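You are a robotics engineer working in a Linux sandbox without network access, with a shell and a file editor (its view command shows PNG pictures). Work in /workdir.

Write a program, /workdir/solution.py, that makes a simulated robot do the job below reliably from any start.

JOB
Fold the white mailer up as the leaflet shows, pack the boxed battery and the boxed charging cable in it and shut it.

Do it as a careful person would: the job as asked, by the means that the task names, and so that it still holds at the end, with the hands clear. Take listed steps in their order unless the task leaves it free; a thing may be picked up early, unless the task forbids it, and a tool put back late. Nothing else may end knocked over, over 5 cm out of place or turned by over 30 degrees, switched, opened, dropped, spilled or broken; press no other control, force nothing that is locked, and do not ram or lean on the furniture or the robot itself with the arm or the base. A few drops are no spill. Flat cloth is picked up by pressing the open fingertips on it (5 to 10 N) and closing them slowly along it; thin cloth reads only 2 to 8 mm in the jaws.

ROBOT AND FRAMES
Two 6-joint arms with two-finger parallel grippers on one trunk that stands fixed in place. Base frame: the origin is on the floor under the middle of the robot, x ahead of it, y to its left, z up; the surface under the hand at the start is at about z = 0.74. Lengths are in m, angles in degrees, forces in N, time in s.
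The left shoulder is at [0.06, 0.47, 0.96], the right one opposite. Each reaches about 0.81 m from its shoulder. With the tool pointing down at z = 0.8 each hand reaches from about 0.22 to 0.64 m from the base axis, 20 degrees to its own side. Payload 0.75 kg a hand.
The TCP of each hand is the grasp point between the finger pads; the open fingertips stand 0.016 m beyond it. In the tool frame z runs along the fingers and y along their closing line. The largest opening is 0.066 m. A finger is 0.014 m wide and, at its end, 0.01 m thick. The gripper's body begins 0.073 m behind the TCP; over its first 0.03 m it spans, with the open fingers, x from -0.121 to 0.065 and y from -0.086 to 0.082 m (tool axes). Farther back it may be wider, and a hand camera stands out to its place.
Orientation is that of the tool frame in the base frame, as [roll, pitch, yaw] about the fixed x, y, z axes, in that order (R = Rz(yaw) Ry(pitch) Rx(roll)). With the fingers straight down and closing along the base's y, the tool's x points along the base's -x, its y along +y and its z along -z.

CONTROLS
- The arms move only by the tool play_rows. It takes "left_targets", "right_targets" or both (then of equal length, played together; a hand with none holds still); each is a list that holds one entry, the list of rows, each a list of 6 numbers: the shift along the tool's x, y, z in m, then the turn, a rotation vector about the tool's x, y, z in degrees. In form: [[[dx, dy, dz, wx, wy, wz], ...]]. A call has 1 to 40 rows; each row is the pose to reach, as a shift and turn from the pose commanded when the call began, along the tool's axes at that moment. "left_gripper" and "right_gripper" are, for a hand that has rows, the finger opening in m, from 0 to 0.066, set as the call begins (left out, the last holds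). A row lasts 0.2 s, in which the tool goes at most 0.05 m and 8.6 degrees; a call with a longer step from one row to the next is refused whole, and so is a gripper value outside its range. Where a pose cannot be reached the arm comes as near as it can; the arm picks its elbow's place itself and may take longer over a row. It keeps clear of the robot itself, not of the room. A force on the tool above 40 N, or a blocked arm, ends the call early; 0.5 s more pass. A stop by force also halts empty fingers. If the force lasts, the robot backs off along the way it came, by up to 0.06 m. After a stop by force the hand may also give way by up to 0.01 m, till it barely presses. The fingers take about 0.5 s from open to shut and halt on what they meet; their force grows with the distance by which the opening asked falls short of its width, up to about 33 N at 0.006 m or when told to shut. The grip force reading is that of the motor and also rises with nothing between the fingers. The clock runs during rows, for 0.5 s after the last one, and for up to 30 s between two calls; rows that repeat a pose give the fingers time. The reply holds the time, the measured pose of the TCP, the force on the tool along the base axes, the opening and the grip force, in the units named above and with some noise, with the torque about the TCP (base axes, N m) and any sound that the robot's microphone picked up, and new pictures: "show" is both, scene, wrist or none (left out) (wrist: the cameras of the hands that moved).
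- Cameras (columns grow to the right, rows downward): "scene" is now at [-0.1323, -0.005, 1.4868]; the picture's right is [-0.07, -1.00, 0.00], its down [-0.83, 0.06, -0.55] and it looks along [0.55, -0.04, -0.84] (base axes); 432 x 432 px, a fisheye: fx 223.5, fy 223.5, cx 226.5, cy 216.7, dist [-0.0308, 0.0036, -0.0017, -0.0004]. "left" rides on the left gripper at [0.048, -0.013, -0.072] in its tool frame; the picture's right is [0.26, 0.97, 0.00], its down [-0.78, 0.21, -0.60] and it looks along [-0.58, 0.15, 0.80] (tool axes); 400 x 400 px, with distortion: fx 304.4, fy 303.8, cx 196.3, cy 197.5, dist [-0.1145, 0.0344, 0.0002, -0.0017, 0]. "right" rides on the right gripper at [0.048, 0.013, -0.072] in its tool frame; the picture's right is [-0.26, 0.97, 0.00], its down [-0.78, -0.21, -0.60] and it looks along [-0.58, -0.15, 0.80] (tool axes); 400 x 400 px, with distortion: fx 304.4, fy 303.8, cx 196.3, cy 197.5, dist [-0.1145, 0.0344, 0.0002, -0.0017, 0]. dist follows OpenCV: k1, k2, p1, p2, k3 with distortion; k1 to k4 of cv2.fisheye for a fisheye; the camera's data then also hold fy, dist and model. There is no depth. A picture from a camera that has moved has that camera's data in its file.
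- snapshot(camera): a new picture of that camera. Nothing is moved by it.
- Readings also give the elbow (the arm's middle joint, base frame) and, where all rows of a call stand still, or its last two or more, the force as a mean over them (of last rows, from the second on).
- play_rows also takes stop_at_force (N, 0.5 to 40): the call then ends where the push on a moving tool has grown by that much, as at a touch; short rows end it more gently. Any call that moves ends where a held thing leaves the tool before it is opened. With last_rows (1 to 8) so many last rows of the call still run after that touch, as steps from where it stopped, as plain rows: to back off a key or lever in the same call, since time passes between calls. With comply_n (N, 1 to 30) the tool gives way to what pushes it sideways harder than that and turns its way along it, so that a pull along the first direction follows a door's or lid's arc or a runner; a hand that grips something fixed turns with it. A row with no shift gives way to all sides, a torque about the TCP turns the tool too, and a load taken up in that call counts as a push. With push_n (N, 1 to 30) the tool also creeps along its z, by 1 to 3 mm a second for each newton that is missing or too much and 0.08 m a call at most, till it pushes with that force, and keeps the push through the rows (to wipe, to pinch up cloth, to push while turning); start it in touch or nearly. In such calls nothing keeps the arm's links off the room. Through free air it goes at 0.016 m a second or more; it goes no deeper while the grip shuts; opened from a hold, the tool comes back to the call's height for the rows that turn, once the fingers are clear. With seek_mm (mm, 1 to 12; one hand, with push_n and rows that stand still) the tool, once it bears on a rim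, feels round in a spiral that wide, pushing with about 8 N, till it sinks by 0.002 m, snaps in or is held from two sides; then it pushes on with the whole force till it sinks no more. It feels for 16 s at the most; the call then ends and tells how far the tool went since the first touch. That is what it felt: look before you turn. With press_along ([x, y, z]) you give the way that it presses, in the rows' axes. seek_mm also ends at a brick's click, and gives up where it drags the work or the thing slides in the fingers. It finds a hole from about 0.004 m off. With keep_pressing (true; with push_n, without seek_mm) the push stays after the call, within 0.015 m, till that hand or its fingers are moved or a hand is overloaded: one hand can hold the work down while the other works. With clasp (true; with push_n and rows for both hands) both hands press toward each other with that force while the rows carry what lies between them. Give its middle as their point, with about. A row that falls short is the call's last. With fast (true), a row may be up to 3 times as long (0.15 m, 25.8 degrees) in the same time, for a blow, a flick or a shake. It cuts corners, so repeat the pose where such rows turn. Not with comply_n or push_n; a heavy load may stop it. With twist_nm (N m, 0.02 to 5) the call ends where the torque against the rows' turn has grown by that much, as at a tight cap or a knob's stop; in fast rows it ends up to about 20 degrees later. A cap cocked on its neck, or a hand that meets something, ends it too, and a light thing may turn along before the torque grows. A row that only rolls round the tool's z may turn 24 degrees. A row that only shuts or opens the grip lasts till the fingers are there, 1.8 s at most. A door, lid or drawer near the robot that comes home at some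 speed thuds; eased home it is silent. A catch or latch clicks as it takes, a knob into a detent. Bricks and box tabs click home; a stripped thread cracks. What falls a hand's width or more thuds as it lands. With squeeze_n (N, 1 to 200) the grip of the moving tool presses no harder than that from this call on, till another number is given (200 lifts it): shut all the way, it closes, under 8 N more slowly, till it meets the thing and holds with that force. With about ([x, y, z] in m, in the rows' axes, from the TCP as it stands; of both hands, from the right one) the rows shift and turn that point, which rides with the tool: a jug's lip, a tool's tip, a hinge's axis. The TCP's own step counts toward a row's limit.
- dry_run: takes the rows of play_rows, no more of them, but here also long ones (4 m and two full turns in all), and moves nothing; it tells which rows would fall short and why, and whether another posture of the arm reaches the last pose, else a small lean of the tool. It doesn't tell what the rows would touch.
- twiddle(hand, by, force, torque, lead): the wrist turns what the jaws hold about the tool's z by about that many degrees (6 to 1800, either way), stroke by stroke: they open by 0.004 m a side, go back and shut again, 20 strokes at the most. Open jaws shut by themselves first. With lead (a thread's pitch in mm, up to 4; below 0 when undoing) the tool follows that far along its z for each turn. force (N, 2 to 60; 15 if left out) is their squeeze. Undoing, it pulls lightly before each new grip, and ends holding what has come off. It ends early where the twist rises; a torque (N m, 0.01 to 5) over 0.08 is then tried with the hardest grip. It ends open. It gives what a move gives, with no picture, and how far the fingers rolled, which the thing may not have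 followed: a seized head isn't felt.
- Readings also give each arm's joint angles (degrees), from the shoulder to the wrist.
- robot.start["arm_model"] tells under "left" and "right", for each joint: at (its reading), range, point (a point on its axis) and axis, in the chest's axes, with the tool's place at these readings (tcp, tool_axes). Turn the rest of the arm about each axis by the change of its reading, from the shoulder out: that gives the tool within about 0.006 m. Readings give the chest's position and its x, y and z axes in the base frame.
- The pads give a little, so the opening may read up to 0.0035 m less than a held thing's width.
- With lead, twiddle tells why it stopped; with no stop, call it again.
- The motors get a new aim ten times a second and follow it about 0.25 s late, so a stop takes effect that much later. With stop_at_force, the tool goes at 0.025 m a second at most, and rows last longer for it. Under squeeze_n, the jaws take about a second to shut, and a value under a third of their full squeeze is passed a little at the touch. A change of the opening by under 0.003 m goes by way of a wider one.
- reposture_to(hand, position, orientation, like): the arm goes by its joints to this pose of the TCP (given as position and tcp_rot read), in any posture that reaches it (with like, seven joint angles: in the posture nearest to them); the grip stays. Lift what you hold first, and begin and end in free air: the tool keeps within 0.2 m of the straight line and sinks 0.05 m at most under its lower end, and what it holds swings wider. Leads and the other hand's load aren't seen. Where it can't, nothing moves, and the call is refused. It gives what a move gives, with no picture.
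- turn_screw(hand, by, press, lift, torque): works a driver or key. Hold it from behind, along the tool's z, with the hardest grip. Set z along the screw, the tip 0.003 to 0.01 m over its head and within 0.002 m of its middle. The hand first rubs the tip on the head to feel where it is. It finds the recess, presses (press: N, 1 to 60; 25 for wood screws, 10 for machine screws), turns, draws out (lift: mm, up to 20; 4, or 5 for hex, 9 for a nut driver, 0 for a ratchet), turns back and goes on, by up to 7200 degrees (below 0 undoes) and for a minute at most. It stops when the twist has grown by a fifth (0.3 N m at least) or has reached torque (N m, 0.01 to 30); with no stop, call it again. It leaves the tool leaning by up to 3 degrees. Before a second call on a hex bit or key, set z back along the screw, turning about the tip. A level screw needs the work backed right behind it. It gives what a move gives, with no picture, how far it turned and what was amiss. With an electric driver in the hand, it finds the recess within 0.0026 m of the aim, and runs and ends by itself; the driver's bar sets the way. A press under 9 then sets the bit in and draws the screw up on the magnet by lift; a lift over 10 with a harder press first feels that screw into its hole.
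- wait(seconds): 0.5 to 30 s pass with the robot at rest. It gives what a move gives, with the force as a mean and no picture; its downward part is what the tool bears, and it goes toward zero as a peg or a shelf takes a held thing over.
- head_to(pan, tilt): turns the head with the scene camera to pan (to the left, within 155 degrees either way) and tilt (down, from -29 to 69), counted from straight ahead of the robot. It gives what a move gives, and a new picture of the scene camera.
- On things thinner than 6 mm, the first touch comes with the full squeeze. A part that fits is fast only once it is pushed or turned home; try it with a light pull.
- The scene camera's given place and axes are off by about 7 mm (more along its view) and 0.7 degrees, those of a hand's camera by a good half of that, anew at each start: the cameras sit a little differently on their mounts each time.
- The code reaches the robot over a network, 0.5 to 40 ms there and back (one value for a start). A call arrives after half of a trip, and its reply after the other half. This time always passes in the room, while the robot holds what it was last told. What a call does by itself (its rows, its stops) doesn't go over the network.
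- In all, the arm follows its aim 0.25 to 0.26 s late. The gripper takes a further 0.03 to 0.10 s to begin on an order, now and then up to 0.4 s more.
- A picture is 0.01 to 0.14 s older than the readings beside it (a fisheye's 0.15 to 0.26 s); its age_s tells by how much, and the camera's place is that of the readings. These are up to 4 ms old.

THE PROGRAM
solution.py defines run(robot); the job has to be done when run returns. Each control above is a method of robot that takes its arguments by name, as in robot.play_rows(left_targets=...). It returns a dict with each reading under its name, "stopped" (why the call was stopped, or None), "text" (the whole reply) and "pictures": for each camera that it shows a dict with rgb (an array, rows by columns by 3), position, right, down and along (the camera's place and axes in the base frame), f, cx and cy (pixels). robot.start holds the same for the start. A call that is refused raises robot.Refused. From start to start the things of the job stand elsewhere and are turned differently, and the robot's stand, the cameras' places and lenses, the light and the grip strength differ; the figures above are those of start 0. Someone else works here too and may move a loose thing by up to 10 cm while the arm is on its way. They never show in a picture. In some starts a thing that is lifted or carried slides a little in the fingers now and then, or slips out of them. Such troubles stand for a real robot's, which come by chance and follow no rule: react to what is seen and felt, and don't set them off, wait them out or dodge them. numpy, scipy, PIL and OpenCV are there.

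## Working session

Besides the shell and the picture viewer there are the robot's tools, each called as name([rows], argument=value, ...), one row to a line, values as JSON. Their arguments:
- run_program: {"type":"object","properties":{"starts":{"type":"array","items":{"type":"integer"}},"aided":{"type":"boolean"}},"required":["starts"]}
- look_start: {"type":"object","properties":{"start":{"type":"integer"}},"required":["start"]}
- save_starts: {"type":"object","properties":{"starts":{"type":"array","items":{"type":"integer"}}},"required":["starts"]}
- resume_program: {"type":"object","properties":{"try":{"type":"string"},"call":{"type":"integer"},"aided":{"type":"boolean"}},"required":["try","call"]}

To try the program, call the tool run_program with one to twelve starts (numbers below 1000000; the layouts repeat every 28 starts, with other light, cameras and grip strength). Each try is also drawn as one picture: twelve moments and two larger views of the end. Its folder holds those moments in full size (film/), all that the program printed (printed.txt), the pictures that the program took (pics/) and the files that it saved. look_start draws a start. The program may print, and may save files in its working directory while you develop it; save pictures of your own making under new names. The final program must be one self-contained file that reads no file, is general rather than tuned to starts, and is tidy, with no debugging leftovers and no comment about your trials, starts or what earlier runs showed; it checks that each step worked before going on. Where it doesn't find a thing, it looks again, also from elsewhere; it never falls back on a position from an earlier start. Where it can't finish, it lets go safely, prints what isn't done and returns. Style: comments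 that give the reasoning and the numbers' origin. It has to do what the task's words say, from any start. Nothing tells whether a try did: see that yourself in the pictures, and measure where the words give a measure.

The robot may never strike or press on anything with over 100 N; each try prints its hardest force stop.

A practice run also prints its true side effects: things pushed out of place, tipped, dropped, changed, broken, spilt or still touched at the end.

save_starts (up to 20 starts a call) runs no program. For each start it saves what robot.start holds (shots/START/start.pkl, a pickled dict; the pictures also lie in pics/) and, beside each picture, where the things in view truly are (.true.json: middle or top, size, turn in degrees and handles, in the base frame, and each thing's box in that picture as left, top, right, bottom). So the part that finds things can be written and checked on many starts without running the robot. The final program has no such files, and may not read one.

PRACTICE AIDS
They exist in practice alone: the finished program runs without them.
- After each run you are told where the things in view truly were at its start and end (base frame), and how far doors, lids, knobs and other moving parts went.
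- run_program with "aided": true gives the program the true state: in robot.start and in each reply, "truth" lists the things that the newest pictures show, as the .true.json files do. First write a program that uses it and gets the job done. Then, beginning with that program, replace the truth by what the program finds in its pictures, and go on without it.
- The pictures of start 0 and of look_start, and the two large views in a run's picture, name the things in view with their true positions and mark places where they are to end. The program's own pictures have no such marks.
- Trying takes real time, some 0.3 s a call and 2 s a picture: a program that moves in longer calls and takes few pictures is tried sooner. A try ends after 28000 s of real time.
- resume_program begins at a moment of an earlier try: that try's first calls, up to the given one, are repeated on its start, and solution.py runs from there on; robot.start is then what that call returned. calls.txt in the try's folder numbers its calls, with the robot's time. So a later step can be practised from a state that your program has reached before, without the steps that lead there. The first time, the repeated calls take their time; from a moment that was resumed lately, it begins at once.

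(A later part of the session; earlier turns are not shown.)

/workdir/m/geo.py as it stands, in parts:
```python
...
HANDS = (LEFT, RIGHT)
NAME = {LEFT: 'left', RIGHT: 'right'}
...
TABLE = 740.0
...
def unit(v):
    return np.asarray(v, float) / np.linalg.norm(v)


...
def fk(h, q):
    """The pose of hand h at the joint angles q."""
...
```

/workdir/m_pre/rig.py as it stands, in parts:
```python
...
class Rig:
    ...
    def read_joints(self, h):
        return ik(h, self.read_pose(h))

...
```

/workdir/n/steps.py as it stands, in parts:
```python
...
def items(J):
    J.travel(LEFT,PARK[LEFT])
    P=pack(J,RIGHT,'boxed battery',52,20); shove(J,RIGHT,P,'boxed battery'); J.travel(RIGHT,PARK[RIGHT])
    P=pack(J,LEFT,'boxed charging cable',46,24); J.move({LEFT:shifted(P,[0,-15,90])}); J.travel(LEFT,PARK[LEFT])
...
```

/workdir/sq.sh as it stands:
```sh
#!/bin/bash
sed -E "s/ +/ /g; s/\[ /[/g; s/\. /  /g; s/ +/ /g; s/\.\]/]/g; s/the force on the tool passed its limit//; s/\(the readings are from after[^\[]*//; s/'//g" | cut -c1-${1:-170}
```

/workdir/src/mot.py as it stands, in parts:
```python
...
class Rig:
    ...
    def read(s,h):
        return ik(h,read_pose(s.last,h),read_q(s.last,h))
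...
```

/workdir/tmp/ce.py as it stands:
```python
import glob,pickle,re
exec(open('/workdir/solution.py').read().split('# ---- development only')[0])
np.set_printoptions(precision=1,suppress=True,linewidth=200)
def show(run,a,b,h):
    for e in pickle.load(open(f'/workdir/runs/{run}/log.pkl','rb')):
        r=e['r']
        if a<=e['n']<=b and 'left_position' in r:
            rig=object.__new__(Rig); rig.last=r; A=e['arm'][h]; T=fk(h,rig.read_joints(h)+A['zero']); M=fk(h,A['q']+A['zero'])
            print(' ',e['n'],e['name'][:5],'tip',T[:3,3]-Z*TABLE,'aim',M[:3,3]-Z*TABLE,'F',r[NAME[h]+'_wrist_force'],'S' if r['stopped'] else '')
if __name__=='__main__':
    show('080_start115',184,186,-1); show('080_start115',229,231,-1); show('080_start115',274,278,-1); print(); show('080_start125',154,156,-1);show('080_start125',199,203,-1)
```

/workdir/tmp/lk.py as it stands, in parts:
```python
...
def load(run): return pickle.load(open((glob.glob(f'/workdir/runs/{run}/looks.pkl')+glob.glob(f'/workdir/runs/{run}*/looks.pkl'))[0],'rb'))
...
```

```bash
cd /workdir; export OMP_NUM_THREADS=1; cat > tmp/ce2.py <<'EOF'
exec(open('/workdir/tmp/ce.py').read().split('def show')[0])
S={}
for f in sorted(glob.glob('/workdir/runs/0[78][07-9]*/log.pkl')):
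    if '/070' in f: continue
    L=[e for e in pickle.load(open(f,'rb')) if 'left_position' in e['r'] and e['name']=='play_rows']
    for h in HANDS:
        def st(e):
            rig=object.__new__(Rig); rig.last=e['r']; A=e['arm'][h]; return fk(h,rig.read_joints(h)+A['zero'])[:3,3],fk(h,A['q']+A['zero']),np.array(e['r'][NAME[h]+'_wrist_force'])
        for a,b in zip(L,L[1:]):
            A,B=a['arm'][h],b['arm'][h]
            if A['opening']!=0 or A['force'].any() or B['force'].any(): continue
            (p,M,F),(p2,M2,F2)=st(a),st(b); d=M2[:3,3]-M[:3,3]
            if M[2,3]<TABLE and 14.5<np.hypot(*d[:2])<15.5:
                kind='front' if abs(d[0])>10 else 'ear' if M[0,3]>390 else 'side'
                S.setdefault((kind,h),[]).append(((p2-p)[:2]@unit(d[:2]),p2[2]-p[2],np.linalg.norm(F2)))
for k,v in S.items():
    v=np.array(v); print(k,len(v),'slid',np.sort(v[:,0])[:9],'median',np.median(v[:,0]).round(1),'max',v[:,0].max().round(1),'dz',np.percentile(v[:,1],[0,50,100]),'F',np.percentile(v[:,2],[50,90,100]))
EOF
python3 tmp/ce2.py; for s in 117 128; do echo "# $s"; awk '/INJECT drop/{p=1} p' runs/080_start$s/out.txt | grep -E "packed|INJ|TROUB|lid|pressed|width" | tail -14 | sed 's/off \[[^]]*\]//' | ./sq.sh 150; done
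```

```text
('ear', -1) 41 slid [6.5 7.  7.2 7.2 7.6 7.6 7.8 7.8 8. ] median 8.8 max 10.7 dz [-0.2  0.2  0.5] F [26.4 28.  28.7]
('side', -1) 44 slid [-1.2 -0.3  0.1  0.2  0.3  0.4  0.4  0.5  0.6] median 3.9 max 11.1 dz [-0.1  0.2  1.3] F [28.1 36.2 39.4]
('side', 1) 41 slid [0.1 0.1 0.6 0.7 0.8 1.2 1.4 1.4 1.5] median 4.9 max 9.6 dz [-0.3  0.2  0.7] F [26.3 35.1 36.3]
# 117
width cable 44.5
INJECT drop:cable:0.52
T 480 packed [-1 0 -1] (battery, ([31 , -7.5, 10 ]), 0) (cable, ([-118.1, -15.8, 23 ]), -80)
T 506 packed off None [-0 0 0] 
width cable 44.5
T 531 packed [1 -1 1] (battery, ([46 , -9.9, 10 ]), -1) (cable, ([-29.9, 2.3, 11 ]), 1)
T 549 peak (wing, 1) [1 0 -3] lid=-1 Rw=160
== 11 shut the lid call 612 t 1324.8 real 2502
INJECT move:11:-15,50,10
L 626 share 0.94 n 126 doubt 0.7 moved [-0.7 -0.9 0.5] err [-0.2 0.2 -0.1] lid=1/-0 tuck=58/70
T 639 lid 66 [-2 -1 4] lid=66 tuck=108
T 644 pressed [-0 -0 5] lid=87 tuck=91
L 650 share 0.95 n 86 doubt 0.8 moved [0.4 -0.3 0.1] err [0.3 0 -0.7] lid=87/94 tuck=91/86
T 655 packed (battery, ([47.9, -9.3, 10 ]), 0)
# 128
INJECT drop:cable:0.7
T 444 packed [-1 -1 1] (battery, ([48.5, 6.1, 10 ]), 6) (cable, ([-35 , -13.2, 11 ]), -1)
T 468 packed [-1 1 -0] (battery, ([47.6, 12.1, 10 ]), 3) (cable, ([-38 , -2.8, 11 ]), -4)
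T 475 packed [-3 -0 -2] (battery, ([47.6, 12.1, 10 ]), 3) (cable, ([-38 , -2.8, 11 ]), -4)
T 493 peak (wing, 1) [1 1 -2] lid=-1 tuck=2 Rw=162
T 546 pinch w1.3 [-3 -2 -6] lid=2 tuck=-0 Lw=91
== 11 shut the lid call 556 t 1159.0 real 2216
L 560 share 0.78 n 97 doubt 0.7 moved [1.6 -4.3 0.1] err [-0.7 1.8 0.1] lid=1/1 tuck=57/32
T 572 lid 66 [-2 -1 3] lid=66 tuck=106
T 577 pressed [-1 0 3] lid=87 tuck=91
L 583 share 0.83 n 83 doubt 0.8 moved [1 -0.6 0.2] err [-0.3 1.8 -0.2] lid=87/94 tuck=91/86
T 588 packed (battery, ([48.9, 6.6, 10 ]), 5)
```

```bash
cd /workdir; echo "# 119"; awk '/== 1 /{p=1} /== 2 /{p=0} p' runs/080_start119/out.txt | grep -v "^call" | head -16| ./sq.sh 200;  awk '/== 6 /{p=1} p' runs/080_start119/out.txt | grep -v "^call" | head -9 | ./sq.sh 200; echo "# 125"; awk '/== 7 /{p=1} p' runs/080_start125/out.txt | grep -v "^call" | head -16 | ./sq.sh 200; python3 - <<'EOF'
import pickle,numpy as np
np.set_printoptions(precision=0,suppress=True,linewidth=200)
for s,nm in ((119,'battery'),(125,'cable')):
    print(s,*sorted({(r['n'],str(r['tplace'])) for r in pickle.load(open(f'/workdir/runs/080_start{s}/looks.pkl','rb')) if r['kind']=='item' and r['name']==nm})[:8])
EOF
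```

```text
# 119
== 1 lay it straight call 21 t 70.1 real 128
sight battery 0.55 [304 -341 48]
spot battery 304 -386 76.0
sight battery 0.55 [304 -341 48]
I 28 battery score 0.53 share 0.94 n 168 z 0.3 err [3.7 -0.4 0.2]
I 30 battery score 0.49 share 0.95 n 156 z -0.2 err [4.2 -0.1 0.2]
TROUBLE 34 Failed(stopped in row 9 (right hand):  at 51 N [bring_home:1317, square_up:1120, clear_way:1822, pick:1780, take:2094, take:1746, move:450, play:432]
T 35 trouble off [0.3 0.2 -0.5] 
sight battery 0.45 [250 -347 54]
sight cable 0.51 [502 253 84]
sight battery 0.45 [250 -350 54]
sight cable 0.51 [502 253 84]
sight 0.72 (([355.9, -86.6, -107.5]), (0.83))
sight 0.82 (([356.7, -5.7, -92.4]), (0.9))
T 57 dragged off [1 1 -0.7] 
sight battery 0.45 [250 -350 54]
== 6 pack the battery call 312 t 652.2 real 1460
L 315 share 0.79 n 99 doubt 0.6 moved [1.5 -0.9 -0.6] err [-1.9 0.8 0.5] 
I 315 battery score 0.03 None err [8.4 474.8 27 ]
I 315 battery score 0.07 None err [-33.6 462.8 -57 ]
I 315 battery score 0.07 None err [-17.6 478.8 39 ]
I 315 battery score 0.08 None err [-17.6 194.8 39 ]
L 320 share 0.87 n 111 doubt 0.6 moved [2 -0.7 -0.6] err [-1.9 -1.7 0.5] 
I 320 battery score 0.02 None err [-19.5 304.4 51 ]
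I 320 battery score 0.08 None err [-33.5 226.4 -45 ]
# 125
== 7 pack the cable call 387 t 813.2 real 1720
L 392 share 0.83 n 104 doubt 0.7 moved [5.2 7.2 0.1] err [0.7 -1.3 0.3] 
I 392 cable score 0.01 None err [218.8 -218.3 -3 ]
sight cable 0.53 [247 349 108]
I 396 cable score 0.51 share 0.98 n 175 z -0.0 err [-1.4 -0.7 0.4]
I 398 cable score 0.50 share 0.96 n 149 z -0.2 err [-1.3 -0.7 0.3]
TROUBLE 402 Failed(stopped in row 9 (left hand):  at 40 N [<lambda>:1922, pack:1884, pick:1780, take:2094, take:1746, move:450, play:432]
T 403 trouble off [-0.5 1.2 -0.2] 
L 411 share 0.87 n 107 doubt 0.6 moved [-0.7 1.3 -0.3] err [0.2 -1.2 0.2] 
I 411 cable score 0.01 None err [244.2 -153.2 -15 ]
I 411 cable score 0.01 None err [244.2 -153.2 -15 ]
I 411 cable score 0.03 None err [230.2 -141.2 -27 ]
I 411 cable score 0.03 None err [230.2 -137.2 -9 ]
L 415 share 0.91 n 112 doubt 0.5 moved [-0.3 1.1 -0.2] err [0.3 0.7 0.6] 
I 415 cable score 0.01 None err [256.3 -383.3 -39 ]
I 415 cable score 0.01 None err [256.3 -383.3 -39 ]
119 (28, '[ 305. -343.   45.]') (30, '[ 305. -343.   45.]') (315, '[ 251. -350.   51.]') (320, '[ 251. -350.   51.]') (324, '[ 251. -350.   51.]') (326, '[ 251. -350.   51.]') (338, '[ 251. -350.   51.]') (342, '[ 251. -350.   51.]')
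125 (392, '[255. 343. 105.]') (396, '[255. 343. 105.]') (398, '[255. 343. 105.]') (411, '[237. 284. 117.]') (415, '[237. 284. 117.]') (419, '[237. 284. 117.]') (421, '[237. 284. 117.]') (433, '[237. 284. 117.]')
```

```bash
cd /workdir; ls; wc -l m/*.py; cat b.sh fin.py
```

```text
__pycache__
b.sh
design.py
fin.py
last.sh
lg.py
m
m_075
m_078
m_pre
mont.py
n
o.sh
pics
runs
shots
solution.py
sq.sh
src
start0
tmp
   112 m/dev.py
   416 m/eye.py
   549 m/fold.py
   277 m/geo.py
   169 m/job.py
    61 m/main.py
   262 m/pack.py
   217 m/rig.py
  2063 total
#!/bin/bash
# ./b.sh "adopt=True,first=0,last=5,resume='071_start5/ck_3.pkl'" [extra files]
cd /workdir; o="$1"; shift; cat m/geo.py m/rig.py m/eye.py m/job.py m/fold.py m/pack.py m/main.py m/dev.py "$@" > solution.py; echo "DEV.update($o)" >> solution.py; python3 -m py_compile solution.py
# builds the clean solution.py from m/ (dev hooks stripped)
import re,ast
t=''.join(open(f'/workdir/m/{n}.py').read() for n in 'geo rig eye job fold pack main'.split())
t='\n'.join(l for l in t.split('\n') if not re.match(r'\s*(say|audit|audit_item|audit_held|note_call|note_trouble|check_hands)\(|\s*found = audit_look\(',l))
ast.parse(t); assert not re.search(r'\b(say|audit\w*|note_\w+|check_hands|DEV|truth|open)\(',t)
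open('/workdir/solution.py','w').write(t); print(len(t.split('\n')),'lines, longest',max(map(len,t.split('\n'))))
```

```bash
cd /workdir; cat m/geo.py m/rig.py
```

```text
"""Folds the white mailer, packs the boxed battery and the boxed cable in it and shuts it.

Lengths are in mm, angles in degrees, forces in N. The pose of a hand is that of the middle between its fingertips.
The mailer's frame lies on the table under the middle of its floor: x to the right, y toward the lid, z up. Its place is
(x, y, yaw) in the base frame. A fold angle is 0 in the flat blank and 90 in the finished box.

Three things shape the program:
- The fingertips lie several mm from where they are read, so both arms are first calibrated on the flat blank. From then on
  a model of the mailer is fitted to a hand camera's picture before and after each fold.
- A crease gives way elastically for about 12 degrees and keeps 0.585 of the angle at which it is held for 6 s. So a panel
  that has to stand at a right angle is bent to 150 degrees and held there.
- A crease needs 2 N at the wall's edge, but the mailer weighs only 0.45 N. So one hand holds it while the other folds.

The hands' leans were chosen in the model below for the most room to the card, the other hand and the joint limits.
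"""
import re
from collections import namedtuple

import cv2
import numpy as np
from scipy.optimize import least_squares
from scipy.sparse.csgraph import dijkstra
from scipy.spatial import ConvexHull
from scipy.spatial.transform import Rotation

# A hand's number is also the sign of x on its side of the mailer.
LEFT, RIGHT = -1, 1
HANDS = (LEFT, RIGHT)
NAME = {LEFT: 'left', RIGHT: 'right'}
# The height of the work surface, as the robot's description gives it.
TABLE = 740.0
X, Y, Z = np.eye(3)


def sin(a):
    return np.sin(np.radians(a))


def cos(a):
    return np.cos(np.radians(a))


def unit(v):
    return np.asarray(v, float) / np.linalg.norm(v)


def turn(vector):
    """Rotation matrix of a rotation vector in degrees."""
    return cv2.Rodrigues(np.radians(np.asarray(vector, float)))[0]


def turn_of(R):
    return np.degrees(Rotation.from_matrix(R).as_rotvec())


def pose(p=(0, 0, 0), R=np.eye(3)):
    T = np.eye(4)
    T[:3, :3], T[:3, 3] = R, p
    return T


def inv(T):
    return pose(-T[:3, :3].T @ T[:3, 3], T[:3, :3].T)


def apply(T, P):
    return np.asarray(P, float) @ T[:3, :3].T + T[:3, 3]


def twist(x):
    """The pose of six numbers: a shift and a rotation vector."""
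    return pose(x[:3], turn(x[3:]))


def between(A, B, t):
    return pose(A[:3, 3] + (B[:3, 3] - A[:3, 3]) * t, A[:3, :3] @ turn(turn_of(A[:3, :3].T @ B[:3, :3]) * t))


def gap(A, B):
    """Distance and angle between two poses."""
    c = (np.trace(A[:3, :3].T @ B[:3, :3]) - 1) / 2
    return np.linalg.norm(A[:3, 3] - B[:3, 3]), np.degrees(np.arccos(np.clip(c, -1, 1)))


def shifted(T, d):
    return pose(T[:3, 3] + d, T[:3, :3])


def wrap(a, period=360):
    return (a + period / 2) % period - period / 2


# ---------------------------------------------------------------- arms
# The links' lengths are those of robot.start['arm_model']. The hand is counted from the wrist to the fingertips, which
# stand 16 mm beyond the robot's TCP.
UPPER_ARM, FOREARM, HAND, TCP = np.array([60., 0, 300]), 300., 216., pose([0, 0, -16])
DOWN = np.diag([-1., 1, -1])


def shoulder(h):
    return np.array([60., -470 * h, 960])


def fk(h, q):
    """The pose of hand h at the joint angles q."""
    R = turn(Z * h * q[0]) @ turn(Y * q[1])
    elbow = shoulder(h) + R @ UPPER_ARM
    R = R @ turn(Y * q[2])
    wrist = elbow + R[:, 2] * FOREARM
    R = R @ turn(Z * h * q[3]) @ turn(Y * q[4]) @ turn(Z * h * q[5])
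    return pose(wrist + R[:, 2] * HAND, R)


def ik(h, T):
    """The joint angles for a pose, with the elbow up and the wrist not flipped. The last three axes meet in the wrist, so
    the first three joints place it and the others turn the hand."""
    w = T[:3, 3] - T[:3, 2] * HAND - shoulder(h)
    upper, kink = np.linalg.norm(UPPER_ARM), np.arctan2(UPPER_ARM[0], UPPER_ARM[2])
    bend = np.arccos(np.clip((w @ w - upper ** 2 - FOREARM ** 2) / (2 * upper * FOREARM), -1, 1))
    waist = np.degrees(np.arctan2(w[1], w[0]))
    lift = np.degrees(np.arctan2(np.hypot(w[0], w[1]), w[2]) - kink
                      - np.arctan2(FOREARM * np.sin(bend), upper + FOREARM * np.cos(bend)))
    elbow = np.degrees(bend + kink)
    M = (turn(Z * waist) @ turn(Y * (lift + elbow))).T @ T[:3, :3]
    roll, pitch, spin = np.degrees([np.arctan2(M[1, 2], M[0, 2]), np.arccos(np.clip(M[2, 2], -1, 1)),
                                    np.arctan2(M[2, 1], -M[2, 0])])
    return np.array([h * waist, lift, elbow, h * roll, pitch, h * spin])


def joint_room(q):
    """Degrees left to the nearest of the joints' ranges (less a margin), to the stretched elbow and to the straight wrist.
    The robot gives up its commanded pose at a row that it can't reach, so no such row may be sent."""
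    return min(68 - q[1], q[2] - 18, 165 - q[2], 165 - abs(q[3]), q[4] - 12, 123 - q[4], 172 - abs(q[5]))


def tilt(h, side, back, spin):
    """Orientation of hand h in the mailer's frame, the left one being the right one's mirror image.
    Upright, its bulky camera housing points to azimuth spin (0: own side, 90: lid); then the
    hand leans by `side` degrees to its own side and by `back` degrees toward the lid."""
    return turn([-back, h * side, 0]) @ turn(Z * (spin if h == RIGHT else 180 - spin)) @ DOWN


class Solid:
    """A convex part of the gripper."""

    def __init__(self, corners):
        self.corners = np.array(corners, float)
        self.planes = np.unique(ConvexHull(self.corners).equations.round(6), axis=0)

    @classmethod
    def block(cls, xs, ys, depths):
        return cls([(x, y, -d) for x in xs for y in ys for d in depths])

    def distance(self, P):
        """Distances of points from the solid; they come out somewhat short near its edges, which is the safe side."""
        return (P @ self.planes[:, :3].T + self.planes[:, 3]).max(1)


def finger_solid(sections):
    """sections: depth behind the tip, half width and thickness there."""
    return Solid([(s * half, y, -depth) for depth, half, thick in sections for s in (-1, 1) for y in (0, thick)])


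# The fingertip (14 by 10 mm) and the front of the body (89 mm behind the tips, x from -121 to 65, y within 86) are as the
# robot's description gives them; the taper and the body's division are measured in pictures. The body is the finger rail,
# the camera housing, the small camera and the wrist.
FINGERTIP = Solid.block((-7, 7), (0, 10), (0, 20))
FINGER = finger_solid([(20, 12, 10), (64, 28, 29), (86, 28, 38)])
BODY = [Solid.block((-30, 30), (-84, 84), (88, 119)),
        Solid.block((-121, 0), (-23, 23), (97, 152)),
        Solid.block((0, 65), (-27, 27), (77, 110)),
        Solid.block((-33, 33), (-40, 40), (119, 240))]


def hand_distance(T, opening, P):
    """Distances of the points P from the fingertips, the rest of the fingers and the body of a hand at T."""
    L = apply(inv(T), P)
    F = np.c_[L[:, 0], abs(L[:, 1]) - opening / 2, L[:, 2]]
    return FINGERTIP.distance(F), FINGER.distance(F), np.min([b.distance(L) for b in BODY], 0)


def solid_points(solid):
    c = solid.corners
    pairs = [(a, b) for i, a in enumerate(c) for b in c[:i]]
    return np.unique(np.round([a + (b - a) * t for a, b in pairs for t in (0, .25, .5, .75, 1)]), axis=0)


FINGER_POINTS = np.r_[FINGERTIP.corners, solid_points(FINGER)[::3], FINGER.corners]
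BODY_POINTS = np.concatenate([solid_points(b) for b in BODY])


def hand_points(T, opening):
    """Points on the fingers and on the body of a hand at T."""
    F = FINGER_POINTS + Y * opening / 2
    return apply(T, np.r_[F, F * [1, -1, 1]]), apply(T, BODY_POINTS)


# ---------------------------------------------------------------- mailer
# The card's thickness and all outlines are measured on the flat blank, in the mailer's frame. Floor: 181.4 by 107.2. Walls:
# 58 high. Each side flap is an outer wall, a 4.8 mm top and an inner wall with two tabs that lock into the floor. The ears
# of the front and back walls get trapped between the two.
CARD, WALL = 1.8, 58 + 1.8


def mirrored(half):
    return half + [(-x, y) for x, y in half[::-1]]


def make_panels():
    """name: (parent, point on the hinge, direction away from the hinge, outline in the flat blank)"""
    panels = {
        'floor': (None, (0, 0), (0, 1), mirrored([(90.7, -53.6), (90.7, 53.6)])),
        'front': ('floor', (0, -53.6), (0, -1),
                  mirrored([(4, -101.4), (9.5, -106), (11, -111.6), (88.4, -111.6), (88.4, -53.6)])),
        'back': ('floor', (0, 53.6), (0, 1), mirrored([(88.4, 53.6), (88.4, 111.6)])),
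        'lid': ('back', (0, 111.6), (0, 1), mirrored([(82.3, 111.6), (82.3, 215.5)])),
        'tuck': ('lid', (0, 215.5), (0, 1),
                 mirrored([(79.3, 215.5), (79.3, 248.5), (77.8, 256), (73.5, 262.7), (67, 267), (59.3, 268.5)]))}
    ear = [(88.4, 55.6), (137, 58.5), (137, 94.8), (112.5, 108.8), (88.4, 110.3)]
    for s in HANDS:
        for name, parent, x0, outline in (
                ('front ear', 'front', 88.4, [(x, -y) for x, y in ear]),
                ('back ear', 'back', 88.4, ear),
                ('wing', 'lid', 82.3, [(82.3, 113), (100, 119.5), (108, 126), (117, 136.5), (131.3, 158),
                                       (131.3, 195), (82.3, 212.5)]),
                ('outer', 'floor', 90.7, [(90.7, -54.8), (148.8, -54.8), (148.8, 54.8), (90.7, 54.8)]),
                ('top', ('outer', s), 148.8, [(148.8, -51.8), (153.6, -51.8), (153.6, 51.8), (148.8, 51.8)]),
                ('inner', ('top', s), 153.6, [(x, y) for y, x in mirrored(
                    [(51.8, 153.6), (48.8, 210), (38, 210), (38, 211.5), (19, 211.5), (19, 210)])])):
            panels[name, s] = (parent, (s * x0, 0), (s, 0), [(s * x, y) for x, y in outline])
    return {name: (parent, np.r_[at, CARD / 2], np.r_[away, 0.], np.array([(x, y, CARD / 2) for x, y in outline]))
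            for name, (parent, at, away, outline) in panels.items()}


def spread(outline, step):
    """Points along an outline and on a grid inside it."""
    rim = [a + (b - a) * t for a, b in zip(outline, np.roll(outline, -1, 0))
           for t in np.linspace(0, 1, int(np.linalg.norm(b - a) / step * 1.5) + 1, endpoint=False)]
    low, high = outline.min(0), outline.max(0)
    grid = [(x, y, low[2]) for x in np.arange(low[0] + step, high[0], step) for y in np.arange(low[1] + step, high[1], step)
            if cv2.pointPolygonTest(outline[:, :2].astype(np.float32), (x, y), False) > 0]
    return np.array(rim + grid)


PANELS = make_panels()
PANEL_POINTS = {name: spread(panel[3], 11) for name, panel in PANELS.items()}


def frames(folds):
    """Where each panel of the flat blank has gone at these fold angles, in the mailer's frame."""
    out = {}
    for name, (parent, at, away, _) in PANELS.items():
        R = turn(np.cross(away, Z) * folds.get(name, 0))
        out[name] = out[parent] @ pose(at - R @ at, R) if parent else np.eye(4)
    return out


def mailer_pose(place):
    return pose([place[0], place[1], TABLE], turn(Z * place[2]))


def on_panel(folds, name, x, y):
    """A point of a panel's outside, given in the flat blank, and the panel's inward normal."""
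    T = frames(folds)[name]
    return apply(T, [x, y, 0]), T[:3, 2]


def tip_reach(R, direction, opening=0):
    """How far the fingertips stand out from their middle in a direction."""
    d = R.T @ direction
    return 7 * abs(d[0]) + (10 + opening / 2) * abs(d[1])


def pushing(folds, name, x, y, R):
    """Pose in which the shut fingertips touch a panel's outside about this point."""
    p, n = on_panel(folds, name, x, y)
    return pose(p - n * tip_reach(R, n), R)


# ---------------------------------------------------------------- motion
class Failed(Exception):
    """A step did not work out."""


# The joints are springs. Their stiffness (N m per radian, turned into N mm per degree) is the motors' torque over the
# difference between commanded and read angle.
STIFFNESS = np.radians([80, 130, 220, 20, 50, 10]) * 1000
# Parked hands are out of each other's way and leave the head's camera a free view of the work.
PARK = {h: pose([300, -400 * h, 985], DOWN) for h in HANDS}
WIDEST = 66


def droop(q):
    """How far each joint sags under the arm's weight and how far its friction holds it back, in degrees. The sag follows
    the levers of upper arm, forearm and hand; the friction grows with the load. The factors are a least-squares fit to the
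    difference between commanded and read angles."""
    upper, fore = sin(q[1] + 11.3), sin(q[1] + q[2])
    hand = fore * cos(q[4]) + cos(q[1] + q[2]) * sin(q[4]) * cos(q[3])
    sag = np.array([0, 1.03 * upper + .8 * fore + .17 * hand, .37 * fore, -.48 * fore * sin(q[4]) * sin(q[3]), 0, 0])
    return sag, np.array([.15, .58, .33, .12, .26, .2]) + [0, .41, .3, .26, 0, 0] * abs(sag)


def jacobian(h, q):
    """The fingertips' way in mm per radian of each joint."""
    tip = fk(h, q)[:3, 3]
    return np.array([fk(h, q + 0.01 * e)[:3, 3] - tip for e in np.eye(6)]).T / np.radians(0.01)


class Arm:
    """What is asked of one arm. q: the joint readings aimed at; force: what the fingertips are to press with; command: the
    pose that the robot is told for that; lag: the side (-1 to 1) on which each joint's friction holds; zero, mount: the
    errors of the joint readings and of the camera's seat."""

    def __init__(self, h):
        self.h = h
        self.zero, self.mount = np.zeros(6), np.zeros(6)
        self.opening = WIDEST

    def adopt(self, command, q):
        """Takes over a pose that the robot was sent to by other means than rows."""
        self.command, self.q, self.pulled, self.force = command, q, q, np.zeros(3)
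        sag, friction = droop(q)
        self.lag = np.clip((ik(self.h, command) + sag - q) / friction, -1, 1)

    def aim(self):
        """The true pose that the hand is meant to have."""
        return fk(self.h, self.q + self.zero)

    def spare(self, T):
        return joint_room(ik(self.h, T) - self.zero)

    def joints(self, T):
        if self.spare(T) < 0:
            say('unreachable', ik(self.h, T), T[:3, 3])
            raise Failed(f'the {NAME[self.h]} hand cannot reach a pose')
        return ik(self.h, T) - self.zero

    def command_for(self, q, force):
        """The pose to command so that the soft joints come to rest at q and press with this force. The force readings carry
        up to 15 N of friction, so a light push is better set through the springs than by them."""
        pulled = q + (jacobian(self.h, q).T @ force / STIFFNESS if force.any() else 0)
        self.lag = np.clip(self.lag + (pulled - self.pulled) / 0.1, -1, 1)
        self.q, self.pulled, self.force = q, pulled, force
        sag, friction = droop(q)
        return fk(self.h, pulled - sag + friction * self.lag)


class Rig:
    """Both arms, moved in true poses in the base frame."""

    def __init__(self, robot):
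        self.robot, self.last = robot, robot.start
        self.arm = {h: Arm(h) for h in HANDS}
        self.clicks = 0

    def call(self, name, **args):
        """Calls the robot, keeps its readings and counts the clicks that its microphone hears."""
        try:
            reply = getattr(self.robot, name)(**args)
        except self.robot.Refused as refusal:
            raise Failed(str(refusal))
        note_call(self, name, reply)
        if 'left_position' in reply:
            self.last = reply
        self.clicks += ''.join(re.findall('heard:.*', reply['text'])).count('click')
        return reply

    def read_pose(self, h):
        R = Rotation.from_euler('xyz', self.last[NAME[h] + '_tcp_rot'], degrees=True).as_matrix()
        return pose(np.array(self.last[NAME[h] + '_position']) * 1000, R) @ inv(TCP)

    def read_joints(self, h):
        return ik(h, self.read_pose(h))

    def tip(self, h):
        """The hand's true pose, by the calibrated readings."""
        return fk(h, self.read_joints(h) + self.arm[h].zero)

    def width(self, h):
        return self.last[NAME[h] + '_gripper_width'] * 1000

    def reposture(self, h, T):
        """Rows are relative to the robot's commanded pose; this sets that pose to a known one."""
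        tcp = T @ TCP
        self.call('reposture_to', hand=NAME[h], position=(tcp[:3, 3] / 1000).tolist(),
                  orientation=Rotation.from_matrix(tcp[:3, :3]).as_euler('xyz', degrees=True).tolist(),
                  like=list(self.last[NAME[h] + '_joint angles']))
        self.arm[h].adopt(T, self.read_joints(h))

    def resync(self, h):
        """Aims the arm at where it is, without any push."""
        arm = self.arm[h]
        arm.pulled, arm.lag = self.read_joints(h), np.zeros(6)
        self.reposture(h, arm.command_for(arm.pulled, np.zeros(3)))

    def play(self, paths, rest=1, grip=None, **options):
        """paths: for each hand a list of (joints, force), one entry per row. The last is repeated `rest` times."""
        count, first = max(map(len, paths.values())) + rest, 0
        check_hands(self, paths, grip)
        while first < count:
            args, last = dict(options), min(count, first + 40)
            states = {h: [dict(vars(self.arm[h]))] for h in HANDS}
            for h, path in paths.items():
                arm = self.arm[h]
                origin, rows = inv(arm.command @ TCP), []
                for i in range(first, last):
                    T = arm.command_for(*path[min(i, len(path) - 1)])
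                    shift, angle = gap(arm.command @ TCP, T @ TCP)
                    # A row may go 50 mm and 8.6 degrees at most.
                    arm.command = between(arm.command, T, 1 / max(1, shift / 46, angle / 8.3))
                    step = origin @ arm.command @ TCP
                    rows.append(np.r_[step[:3, 3] / 1000, turn_of(step[:3, :3])].tolist())
                    states[h].append(dict(vars(arm)))
                args[NAME[h] + '_targets'] = [rows]
                if grip and h in grip and first == 0:
                    args[NAME[h] + '_gripper'] = grip[h] / 1000
            reply = self.call('play_rows', **args)
            if reply['stopped']:
                # A stop resets the commanded poses, so they are set again: after a collision four rows back along the way.
                # 'The held thing left the tool' also comes when card slides out from between the fingers on purpose; then
                # the rows go on, and it is the grip's width that tells whether a box was lost.
                row = re.search(r'row (\d+)', reply['stopped'])
                row, harmless = int(row[1]) if row else last - first, 'left the tool' in reply['stopped']
                for h in HANDS:
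                    state = states[h][int(np.clip(row if harmless else row - 4, 0, len(states[h]) - 1))]
                    self.reposture(h, state['command'])
                    vars(self.arm[h]).update(state)
                last = first + row
            for h in grip or ():
                self.arm[h].opening = grip[h]
            if reply['stopped'] and not harmless:
                raise Failed(reply['stopped'])
            first = last
        return reply

    def move(self, targets, step=12, push=None, **options):
        """Straight lines through the poses given for each hand, `step` mm a row. push: for each hand the force to press
        with from now on."""
        targets = {h: [T] if np.ndim(T) == 2 else T for h, T in targets.items()}
        at = {h: self.arm[h].aim() for h in targets}
        force = {h: np.array((push or {}).get(h, self.arm[h].force), float) for h in targets}
        paths = {h: [] for h in targets}
        for k in range(max(map(len, targets.values()))):
            to = {h: poses[min(k, len(poses) - 1)] for h, poses in targets.items()}
            shift, angle = np.max([gap(at[h], to[h]) for h in targets], 0)
            rows = int(np.ceil(max(shift / step, angle / 5.5, 0.5) - 0.01))
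            for h in targets:
                paths[h] += [(self.arm[h].joints(between(at[h], to[h], (i + 1) / rows)), force[h]) for i in range(rows)]
            at = to
        return self.play(paths, **options)

    def swing(self, routes, **options):
        """Through the joint positions given for each hand, evenly in the joints and slower at each end."""
        paths = {}
        for h, route in routes.items():
            paths[h] = []
            for a, b in zip([self.arm[h].q] + route, route):
                poses = [fk(h, q) for q in np.linspace(a, b, 11)]
                shift, angle = 10 * np.max([gap(A, B) for A, B in zip(poses, poses[1:])], 0)
                rows = int(max(shift / 35, angle / 7)) + 1
                paths[h] += [(a + (b - a) * min(1, (i + 1) / (rows + 0.3)), np.zeros(3)) for i in range(rows + 1)]
        reply = self.play(paths, **options)
        for h in routes:
            arm = self.arm[h]
            shift, angle = gap(self.tip(h), arm.aim())
            # Sag and friction are known to about 3 mm; a greater miss means that the robot cut a row short.
            if shift > 4 or angle > 2:
                say('RESYNC', h, shift, angle)
                q = arm.q
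                self.reposture(h, arm.command)
                reply = self.play({h: [(q, np.zeros(3))]}, **options)
        return reply

    def press(self, h, force):
        """Builds up or takes away a push where the hand is."""
        arm = self.arm[h]
        return self.play({h: [(arm.q, f) for f in np.linspace(arm.force, force, 5)[1:]]}, rest=0)

    def steady(self, h):
        """Makes a hand hold the mailer still and lightly down. The allowance for friction is taken out, because under it
        the joints would creep on along their last way."""
        self.press(h, -2 * Z)
        self.arm[h].lag = np.zeros(6)
        self.play({h: [(self.arm[h].q, self.arm[h].force)]}, rest=0)

    def grip(self, openings, rest=4, **options):
        return self.play({h: [(self.arm[h].q, self.arm[h].force)] for h in openings}, rest, openings, **options)

    def wait(self, seconds):
        return self.call('wait', seconds=seconds)

    def view(self, h):
        arm, picture = self.arm[h], self.call('snapshot', camera=NAME[h])['pictures'][NAME[h]]
        return View(picture, hand_camera(h, self.read_joints(h), arm.zero, arm.mount))
```

```bash
cd /workdir; cat m/job.py m/main.py
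```

```text
# ---------------------------------------------------------------- the job
# At this tilt the head's camera sees the whole table.
HEAD_TILT = 56
# The front and the top of the platform that the arms stand on, as measured on it. The robot refuses poses within 20 mm
# of it. The leaflet stands beyond x = 630 and leans away.
PLATFORM = 172, 826


class Job:
    """What is known of the mailer and the boxes, and moves in the mailer's frame. home: the mailer's working place."""

    def __init__(self, robot):
        self.rig = Rig(robot)
        self.place, self.home, self.folds = None, None, dict.fromkeys(PANELS, 0)
        # Width, length and height as measured on the boxes; the width is what the jaws close on.
        self.items = [Item('battery', (52, 84, 16), RIGHT), Item('cable', (46, 80, 18), LEFT)]
        self.scene_error = np.eye(4)

    def world(self, T):
        return mailer_pose(self.place) @ np.array(T)

    def where(self, h):
        """The hand's true pose in the mailer's frame."""
        return inv(mailer_pose(self.place)) @ self.rig.tip(h)

    def aim(self, h):
        return inv(mailer_pose(self.place)) @ self.rig.arm[h].aim()

    def move(self, targets, **options):
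        return self.rig.move({h: self.world(T) for h, T in targets.items()}, **options)

    def cloud(self):
        """Points all over the mailer, in the base frame."""
        F = frames(self.folds)
        return np.concatenate([apply(mailer_pose(self.place) @ F[name], P) for name, P in PANEL_POINTS.items()])

    def clearance(self, h, q, opening, cloud=None):
        """The hand's room to the other hand, the robot's platform, the leaflet and its joint limits.
        With a cloud of points, also to these and of the fingers to the table."""
        T = fk(h, q + self.rig.arm[h].zero)
        fingers, body = hand_points(T, opening)
        P, told = np.r_[fingers, body], apply(fk(h, q), BODY_POINTS)
        other = np.concatenate(hand_points(self.rig.arm[-h].aim(), self.rig.arm[-h].opening))
        room = min(np.min(hand_distance(T, opening, other)) - 3, body[:, 2].min() - TABLE - 10,
                   2 * (np.hypot(*np.maximum(told[:, ::2] - PLATFORM, 0).T).min() - 15),
                   (630 + 0.3 * np.clip(P[:, 2] - TABLE, 0, None) - P[:, 0]).min(), 10 * joint_room(q) + 20)
        if cloud is None:
            return room
        return min(np.min(hand_distance(T, opening, cloud), initial=room), fingers[:, 2].min() - TABLE)

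    def room(self, h, T, opening, cloud=None):
        return self.clearance(h, ik(h, T) - self.rig.arm[h].zero, opening, cloud)

    def travel(self, h, T, opening=None, **options):
        """Through free air to a pose in the base frame: by the shortest way over poses backed off from both ends and above
        the parking place. Legs are checked only when a shortest way uses them."""
        arm = self.rig.arm[h]
        opening = arm.opening if opening is None else opening
        cloud = np.concatenate([self.cloud()] + [item.faces()[1] for item in self.items if item.place is not None])
        if opening < arm.opening:
            self.rig.grip({h: opening}, rest=1)
        start, goal = arm.q, arm.joints(T)
        ends = [self.clearance(h, q, arm.opening, cloud) for q in (start, goal)]

        def free(a, b):
            for q in np.linspace(a, b, int(abs(b - a).max() / 3) + 3)[1:]:
                tip = fk(h, q)
                # 25 mm of room, but less near the ends, which lie close to the work.
                need = min(25, *(room - 3 + 0.15 * gap(tip, fk(h, end))[0] for room, end in zip(ends, (start, goal))))
                if self.clearance(h, q, arm.opening, cloud) < need:
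                    return False
            return True

        def backed(T):
            poses = [shifted(T, d * way) for d in (40, 90, 150) for way in (-T[:3, 2], Z, unit(Z - h * Y), -h * Y)]
            return [q for q in (ik(h, P) - arm.zero for P in poses) if joint_room(q) > 0]
        nodes = np.array([start, goal] + backed(arm.aim()) + backed(T)
                         + [ik(h, PARK[h]) * [1, 1, 1, 1, 1, 0] + [0, 0, 0, 0, 0, a] for a in (-140, -45, 50, 140)])
        cost, checked = abs((nodes[:, None] - nodes) * [3, 3, 3, 1, 1, 0.7]).max(2) + 10, set()
        while True:
            length, before = dijkstra(cost, indices=0, return_predecessors=True)
            if np.isinf(length[1]):
                raise Failed(f'no free way for the {NAME[h]} hand')
            route = [1]
            while route[0]:
                route.insert(0, before[route[0]])
            for a, b in zip(route, route[1:]):
                if (a, b) not in checked and not free(nodes[a], nodes[b]):
                    cost[a, b] = cost[b, a] = np.inf
                    break
                checked.add((a, b))
            else:
                break
        reply = self.rig.swing({h: list(nodes[route[1:]])}, **options)
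        if opening > arm.opening:
            self.rig.grip({h: opening}, rest=1)
        return reply

    def approach(self, h, T, opening, way=Z * 25):
        """To the point from which the pose T is to be entered."""
        self.travel(h, self.world(shifted(T, way)), opening)

    def hold(self, h, x, y, lean, opening=0, force=12):
        """Presses the fingertips on the flat card. Open, they also keep it from turning."""
        R = tilt(h, *lean)
        T = pose([h * x, y, CARD + tip_reach(R, Z, opening)], R)
        self.approach(h, T, opening)
        self.move({h: [shifted(T, Z * 8), shifted(T, Z * 3), T]}, step=8, rest=0)
        self.rig.press(h, -force * Z)

    def let_go(self, h, way=Z * 25):
        self.rig.press(h, 0 * Z)
        self.move({h: shifted(self.aim(h), way)})

    def park(self, *hands):
        for h in hands:
            if gap(self.rig.arm[h].aim(), PARK[h])[0] > 1:
                self.travel(h, PARK[h])

    def scene(self):
        view = View(self.rig.call('snapshot', camera='scene')['pictures']['scene'])
        view.camera = self.scene_error @ view.camera
        return view

    def scenes(self):
        """Pictures of the head's camera: straight ahead and, for as long as more are asked for, turned aside."""
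        yield self.scene()
        for pan in (20, -20):
            self.rig.call('head_to', pan=pan, tilt=50)
            view = self.scene()
            self.rig.call('head_to', pan=0, tilt=HEAD_TILT)
            yield view

    def sight(self, guesses=()):
        """Finds the mailer anywhere on the table with the head's camera, to a few mm."""
        near, yaws = (350, 0), range(-180, 180, 3)
        if self.place is not None:
            near, yaws = self.place[:2], self.place[2] + np.arange(-45, 46, 3)
        for view in self.scenes():
            for guess in [{}, *guesses[::len(guesses) // 5 + 1]]:
                folds = {**self.folds, **guess}
                score, place = find_mailer(view, folds, near, yaws)
                found = fit_mailer(view, place, folds, [], (5, 3, 2))
                say('sight', round(score, 2), found and (found[0], round(found[2].share, 2)))
                if found and score > 0.35 and found[2].share > 0.6:
                    self.place, self.folds = found[:2]
                    return
        raise Failed('the mailer is not to be seen')

    def look(self, h, guesses=()):
        """Measures the mailer's place and its folds with hand h's camera, to 1 or 2 mm, and returns the picture. It tries
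        two viewpoints, and both again after a search with the head."""
        expected = self.place
        for attempt, (x, y, z, spin) in enumerate([(130, -40, 185, 150), (150, -20, 215, 165)] * 2):
            if attempt == 2:
                self.sight(guesses)
                # Twice the head camera's error: the step then has to begin anew, from the working place.
                if any(abs(self.place - expected) > [20, 20, 10]):
                    raise Failed('the mailer has been moved')
            self.travel(h, self.world(pose([h * x, y, z], tilt(h, 0, 0, spin))), WIDEST)
            view = self.rig.view(h)
            found = fit_mailer(view, self.place, self.folds, guesses, (24, 12, 6, 3))
            found = audit_look(self, h, view, guesses, found)
            if found and found[2].share > 0.55 and max(found[2].doubt[:3]) < 2:
                self.place, self.folds = found[:2]
                return view
        raise Failed('the mailer does not look as it should')


# ---------------------------------------------------------------- the whole job
def withdraw(job):
    """Lets go of whatever the hands hold, a box where it was taken, and takes them out of the way."""
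    rig = job.rig
    for h in HANDS:
        try:
            rig.resync(h)
            for item in job.items:
                if item.hand == h and item.place is None and item.taken is not None and holds(job, item):
                    job.travel(h, shifted(item.taken, Z * 28))
                    rig.move({h: item.taken}, step=8)
                    release(job, item)
            if rig.arm[h].opening == 0 and rig.width(h) > 0.4:
                rig.grip({h: min(rig.width(h) + 20, WIDEST)}, squeeze_n=200)
            T = rig.arm[h].aim()
            if gap(T, PARK[h])[0] > 50:
                rig.move({h: shifted(T, -T[:3, 2] * 45)}, step=8)
        except Failed as trouble:
            print(f'Letting go with the {NAME[h]} hand: {trouble}')
    for h in HANDS:
        try:
            job.park(h)
        except Failed as trouble:
            print(f'Parking the {NAME[h]} hand: {trouble}')


STEPS = [('find the mailer', set_up), ('lay it straight', square_up), ('raise the front wall', raise_front),
         ('raise the back wall', raise_back),
         ('lock the left side', lambda job: fold_side(job, LEFT)), ('lock the right side', lambda job: fold_side(job, RIGHT)),
         ('pack the battery', lambda job: pack(job, job.items[0])), ('pack the cable', lambda job: pack(job, job.items[1])),
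         ('fold the right wing', lambda job: fold_wing(job, RIGHT)), ('fold the left wing', lambda job: fold_wing(job, LEFT)),
         ('bend the tuck flap', bend_tuck), ('shut the lid', shut_lid), ('take the hands away', lambda job: job.park(*HANDS))]


def carry_out(job, title, step):
    """Up to three attempts at a step. Each step begins with a look, so it goes on from whatever state the last one left."""
    for attempt in range(3):
        try:
            if job.home is not None:
                if attempt and job.folds['outer', RIGHT] < 80:
                    clear_way(job)
                bring_home(job)
            step(job)
            return True
        # A picture with nothing usable in it, such as one that a hand fills, makes the fits raise a ValueError.
        except (Failed, ValueError) as trouble:
            print(f'Trying to {title}: {trouble}.')
            note_trouble(job, trouble)
            withdraw(job)
    return False


def run(robot):
    job = Job(robot)
    for done, (title, step) in enumerate(STEPS):
        if not carry_out(job, title, step):
            print('Not done: ' + ', '.join(title for title, _ in STEPS[done:]) + '.')
            return
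    print('The mailer is folded, packed and shut.')
```

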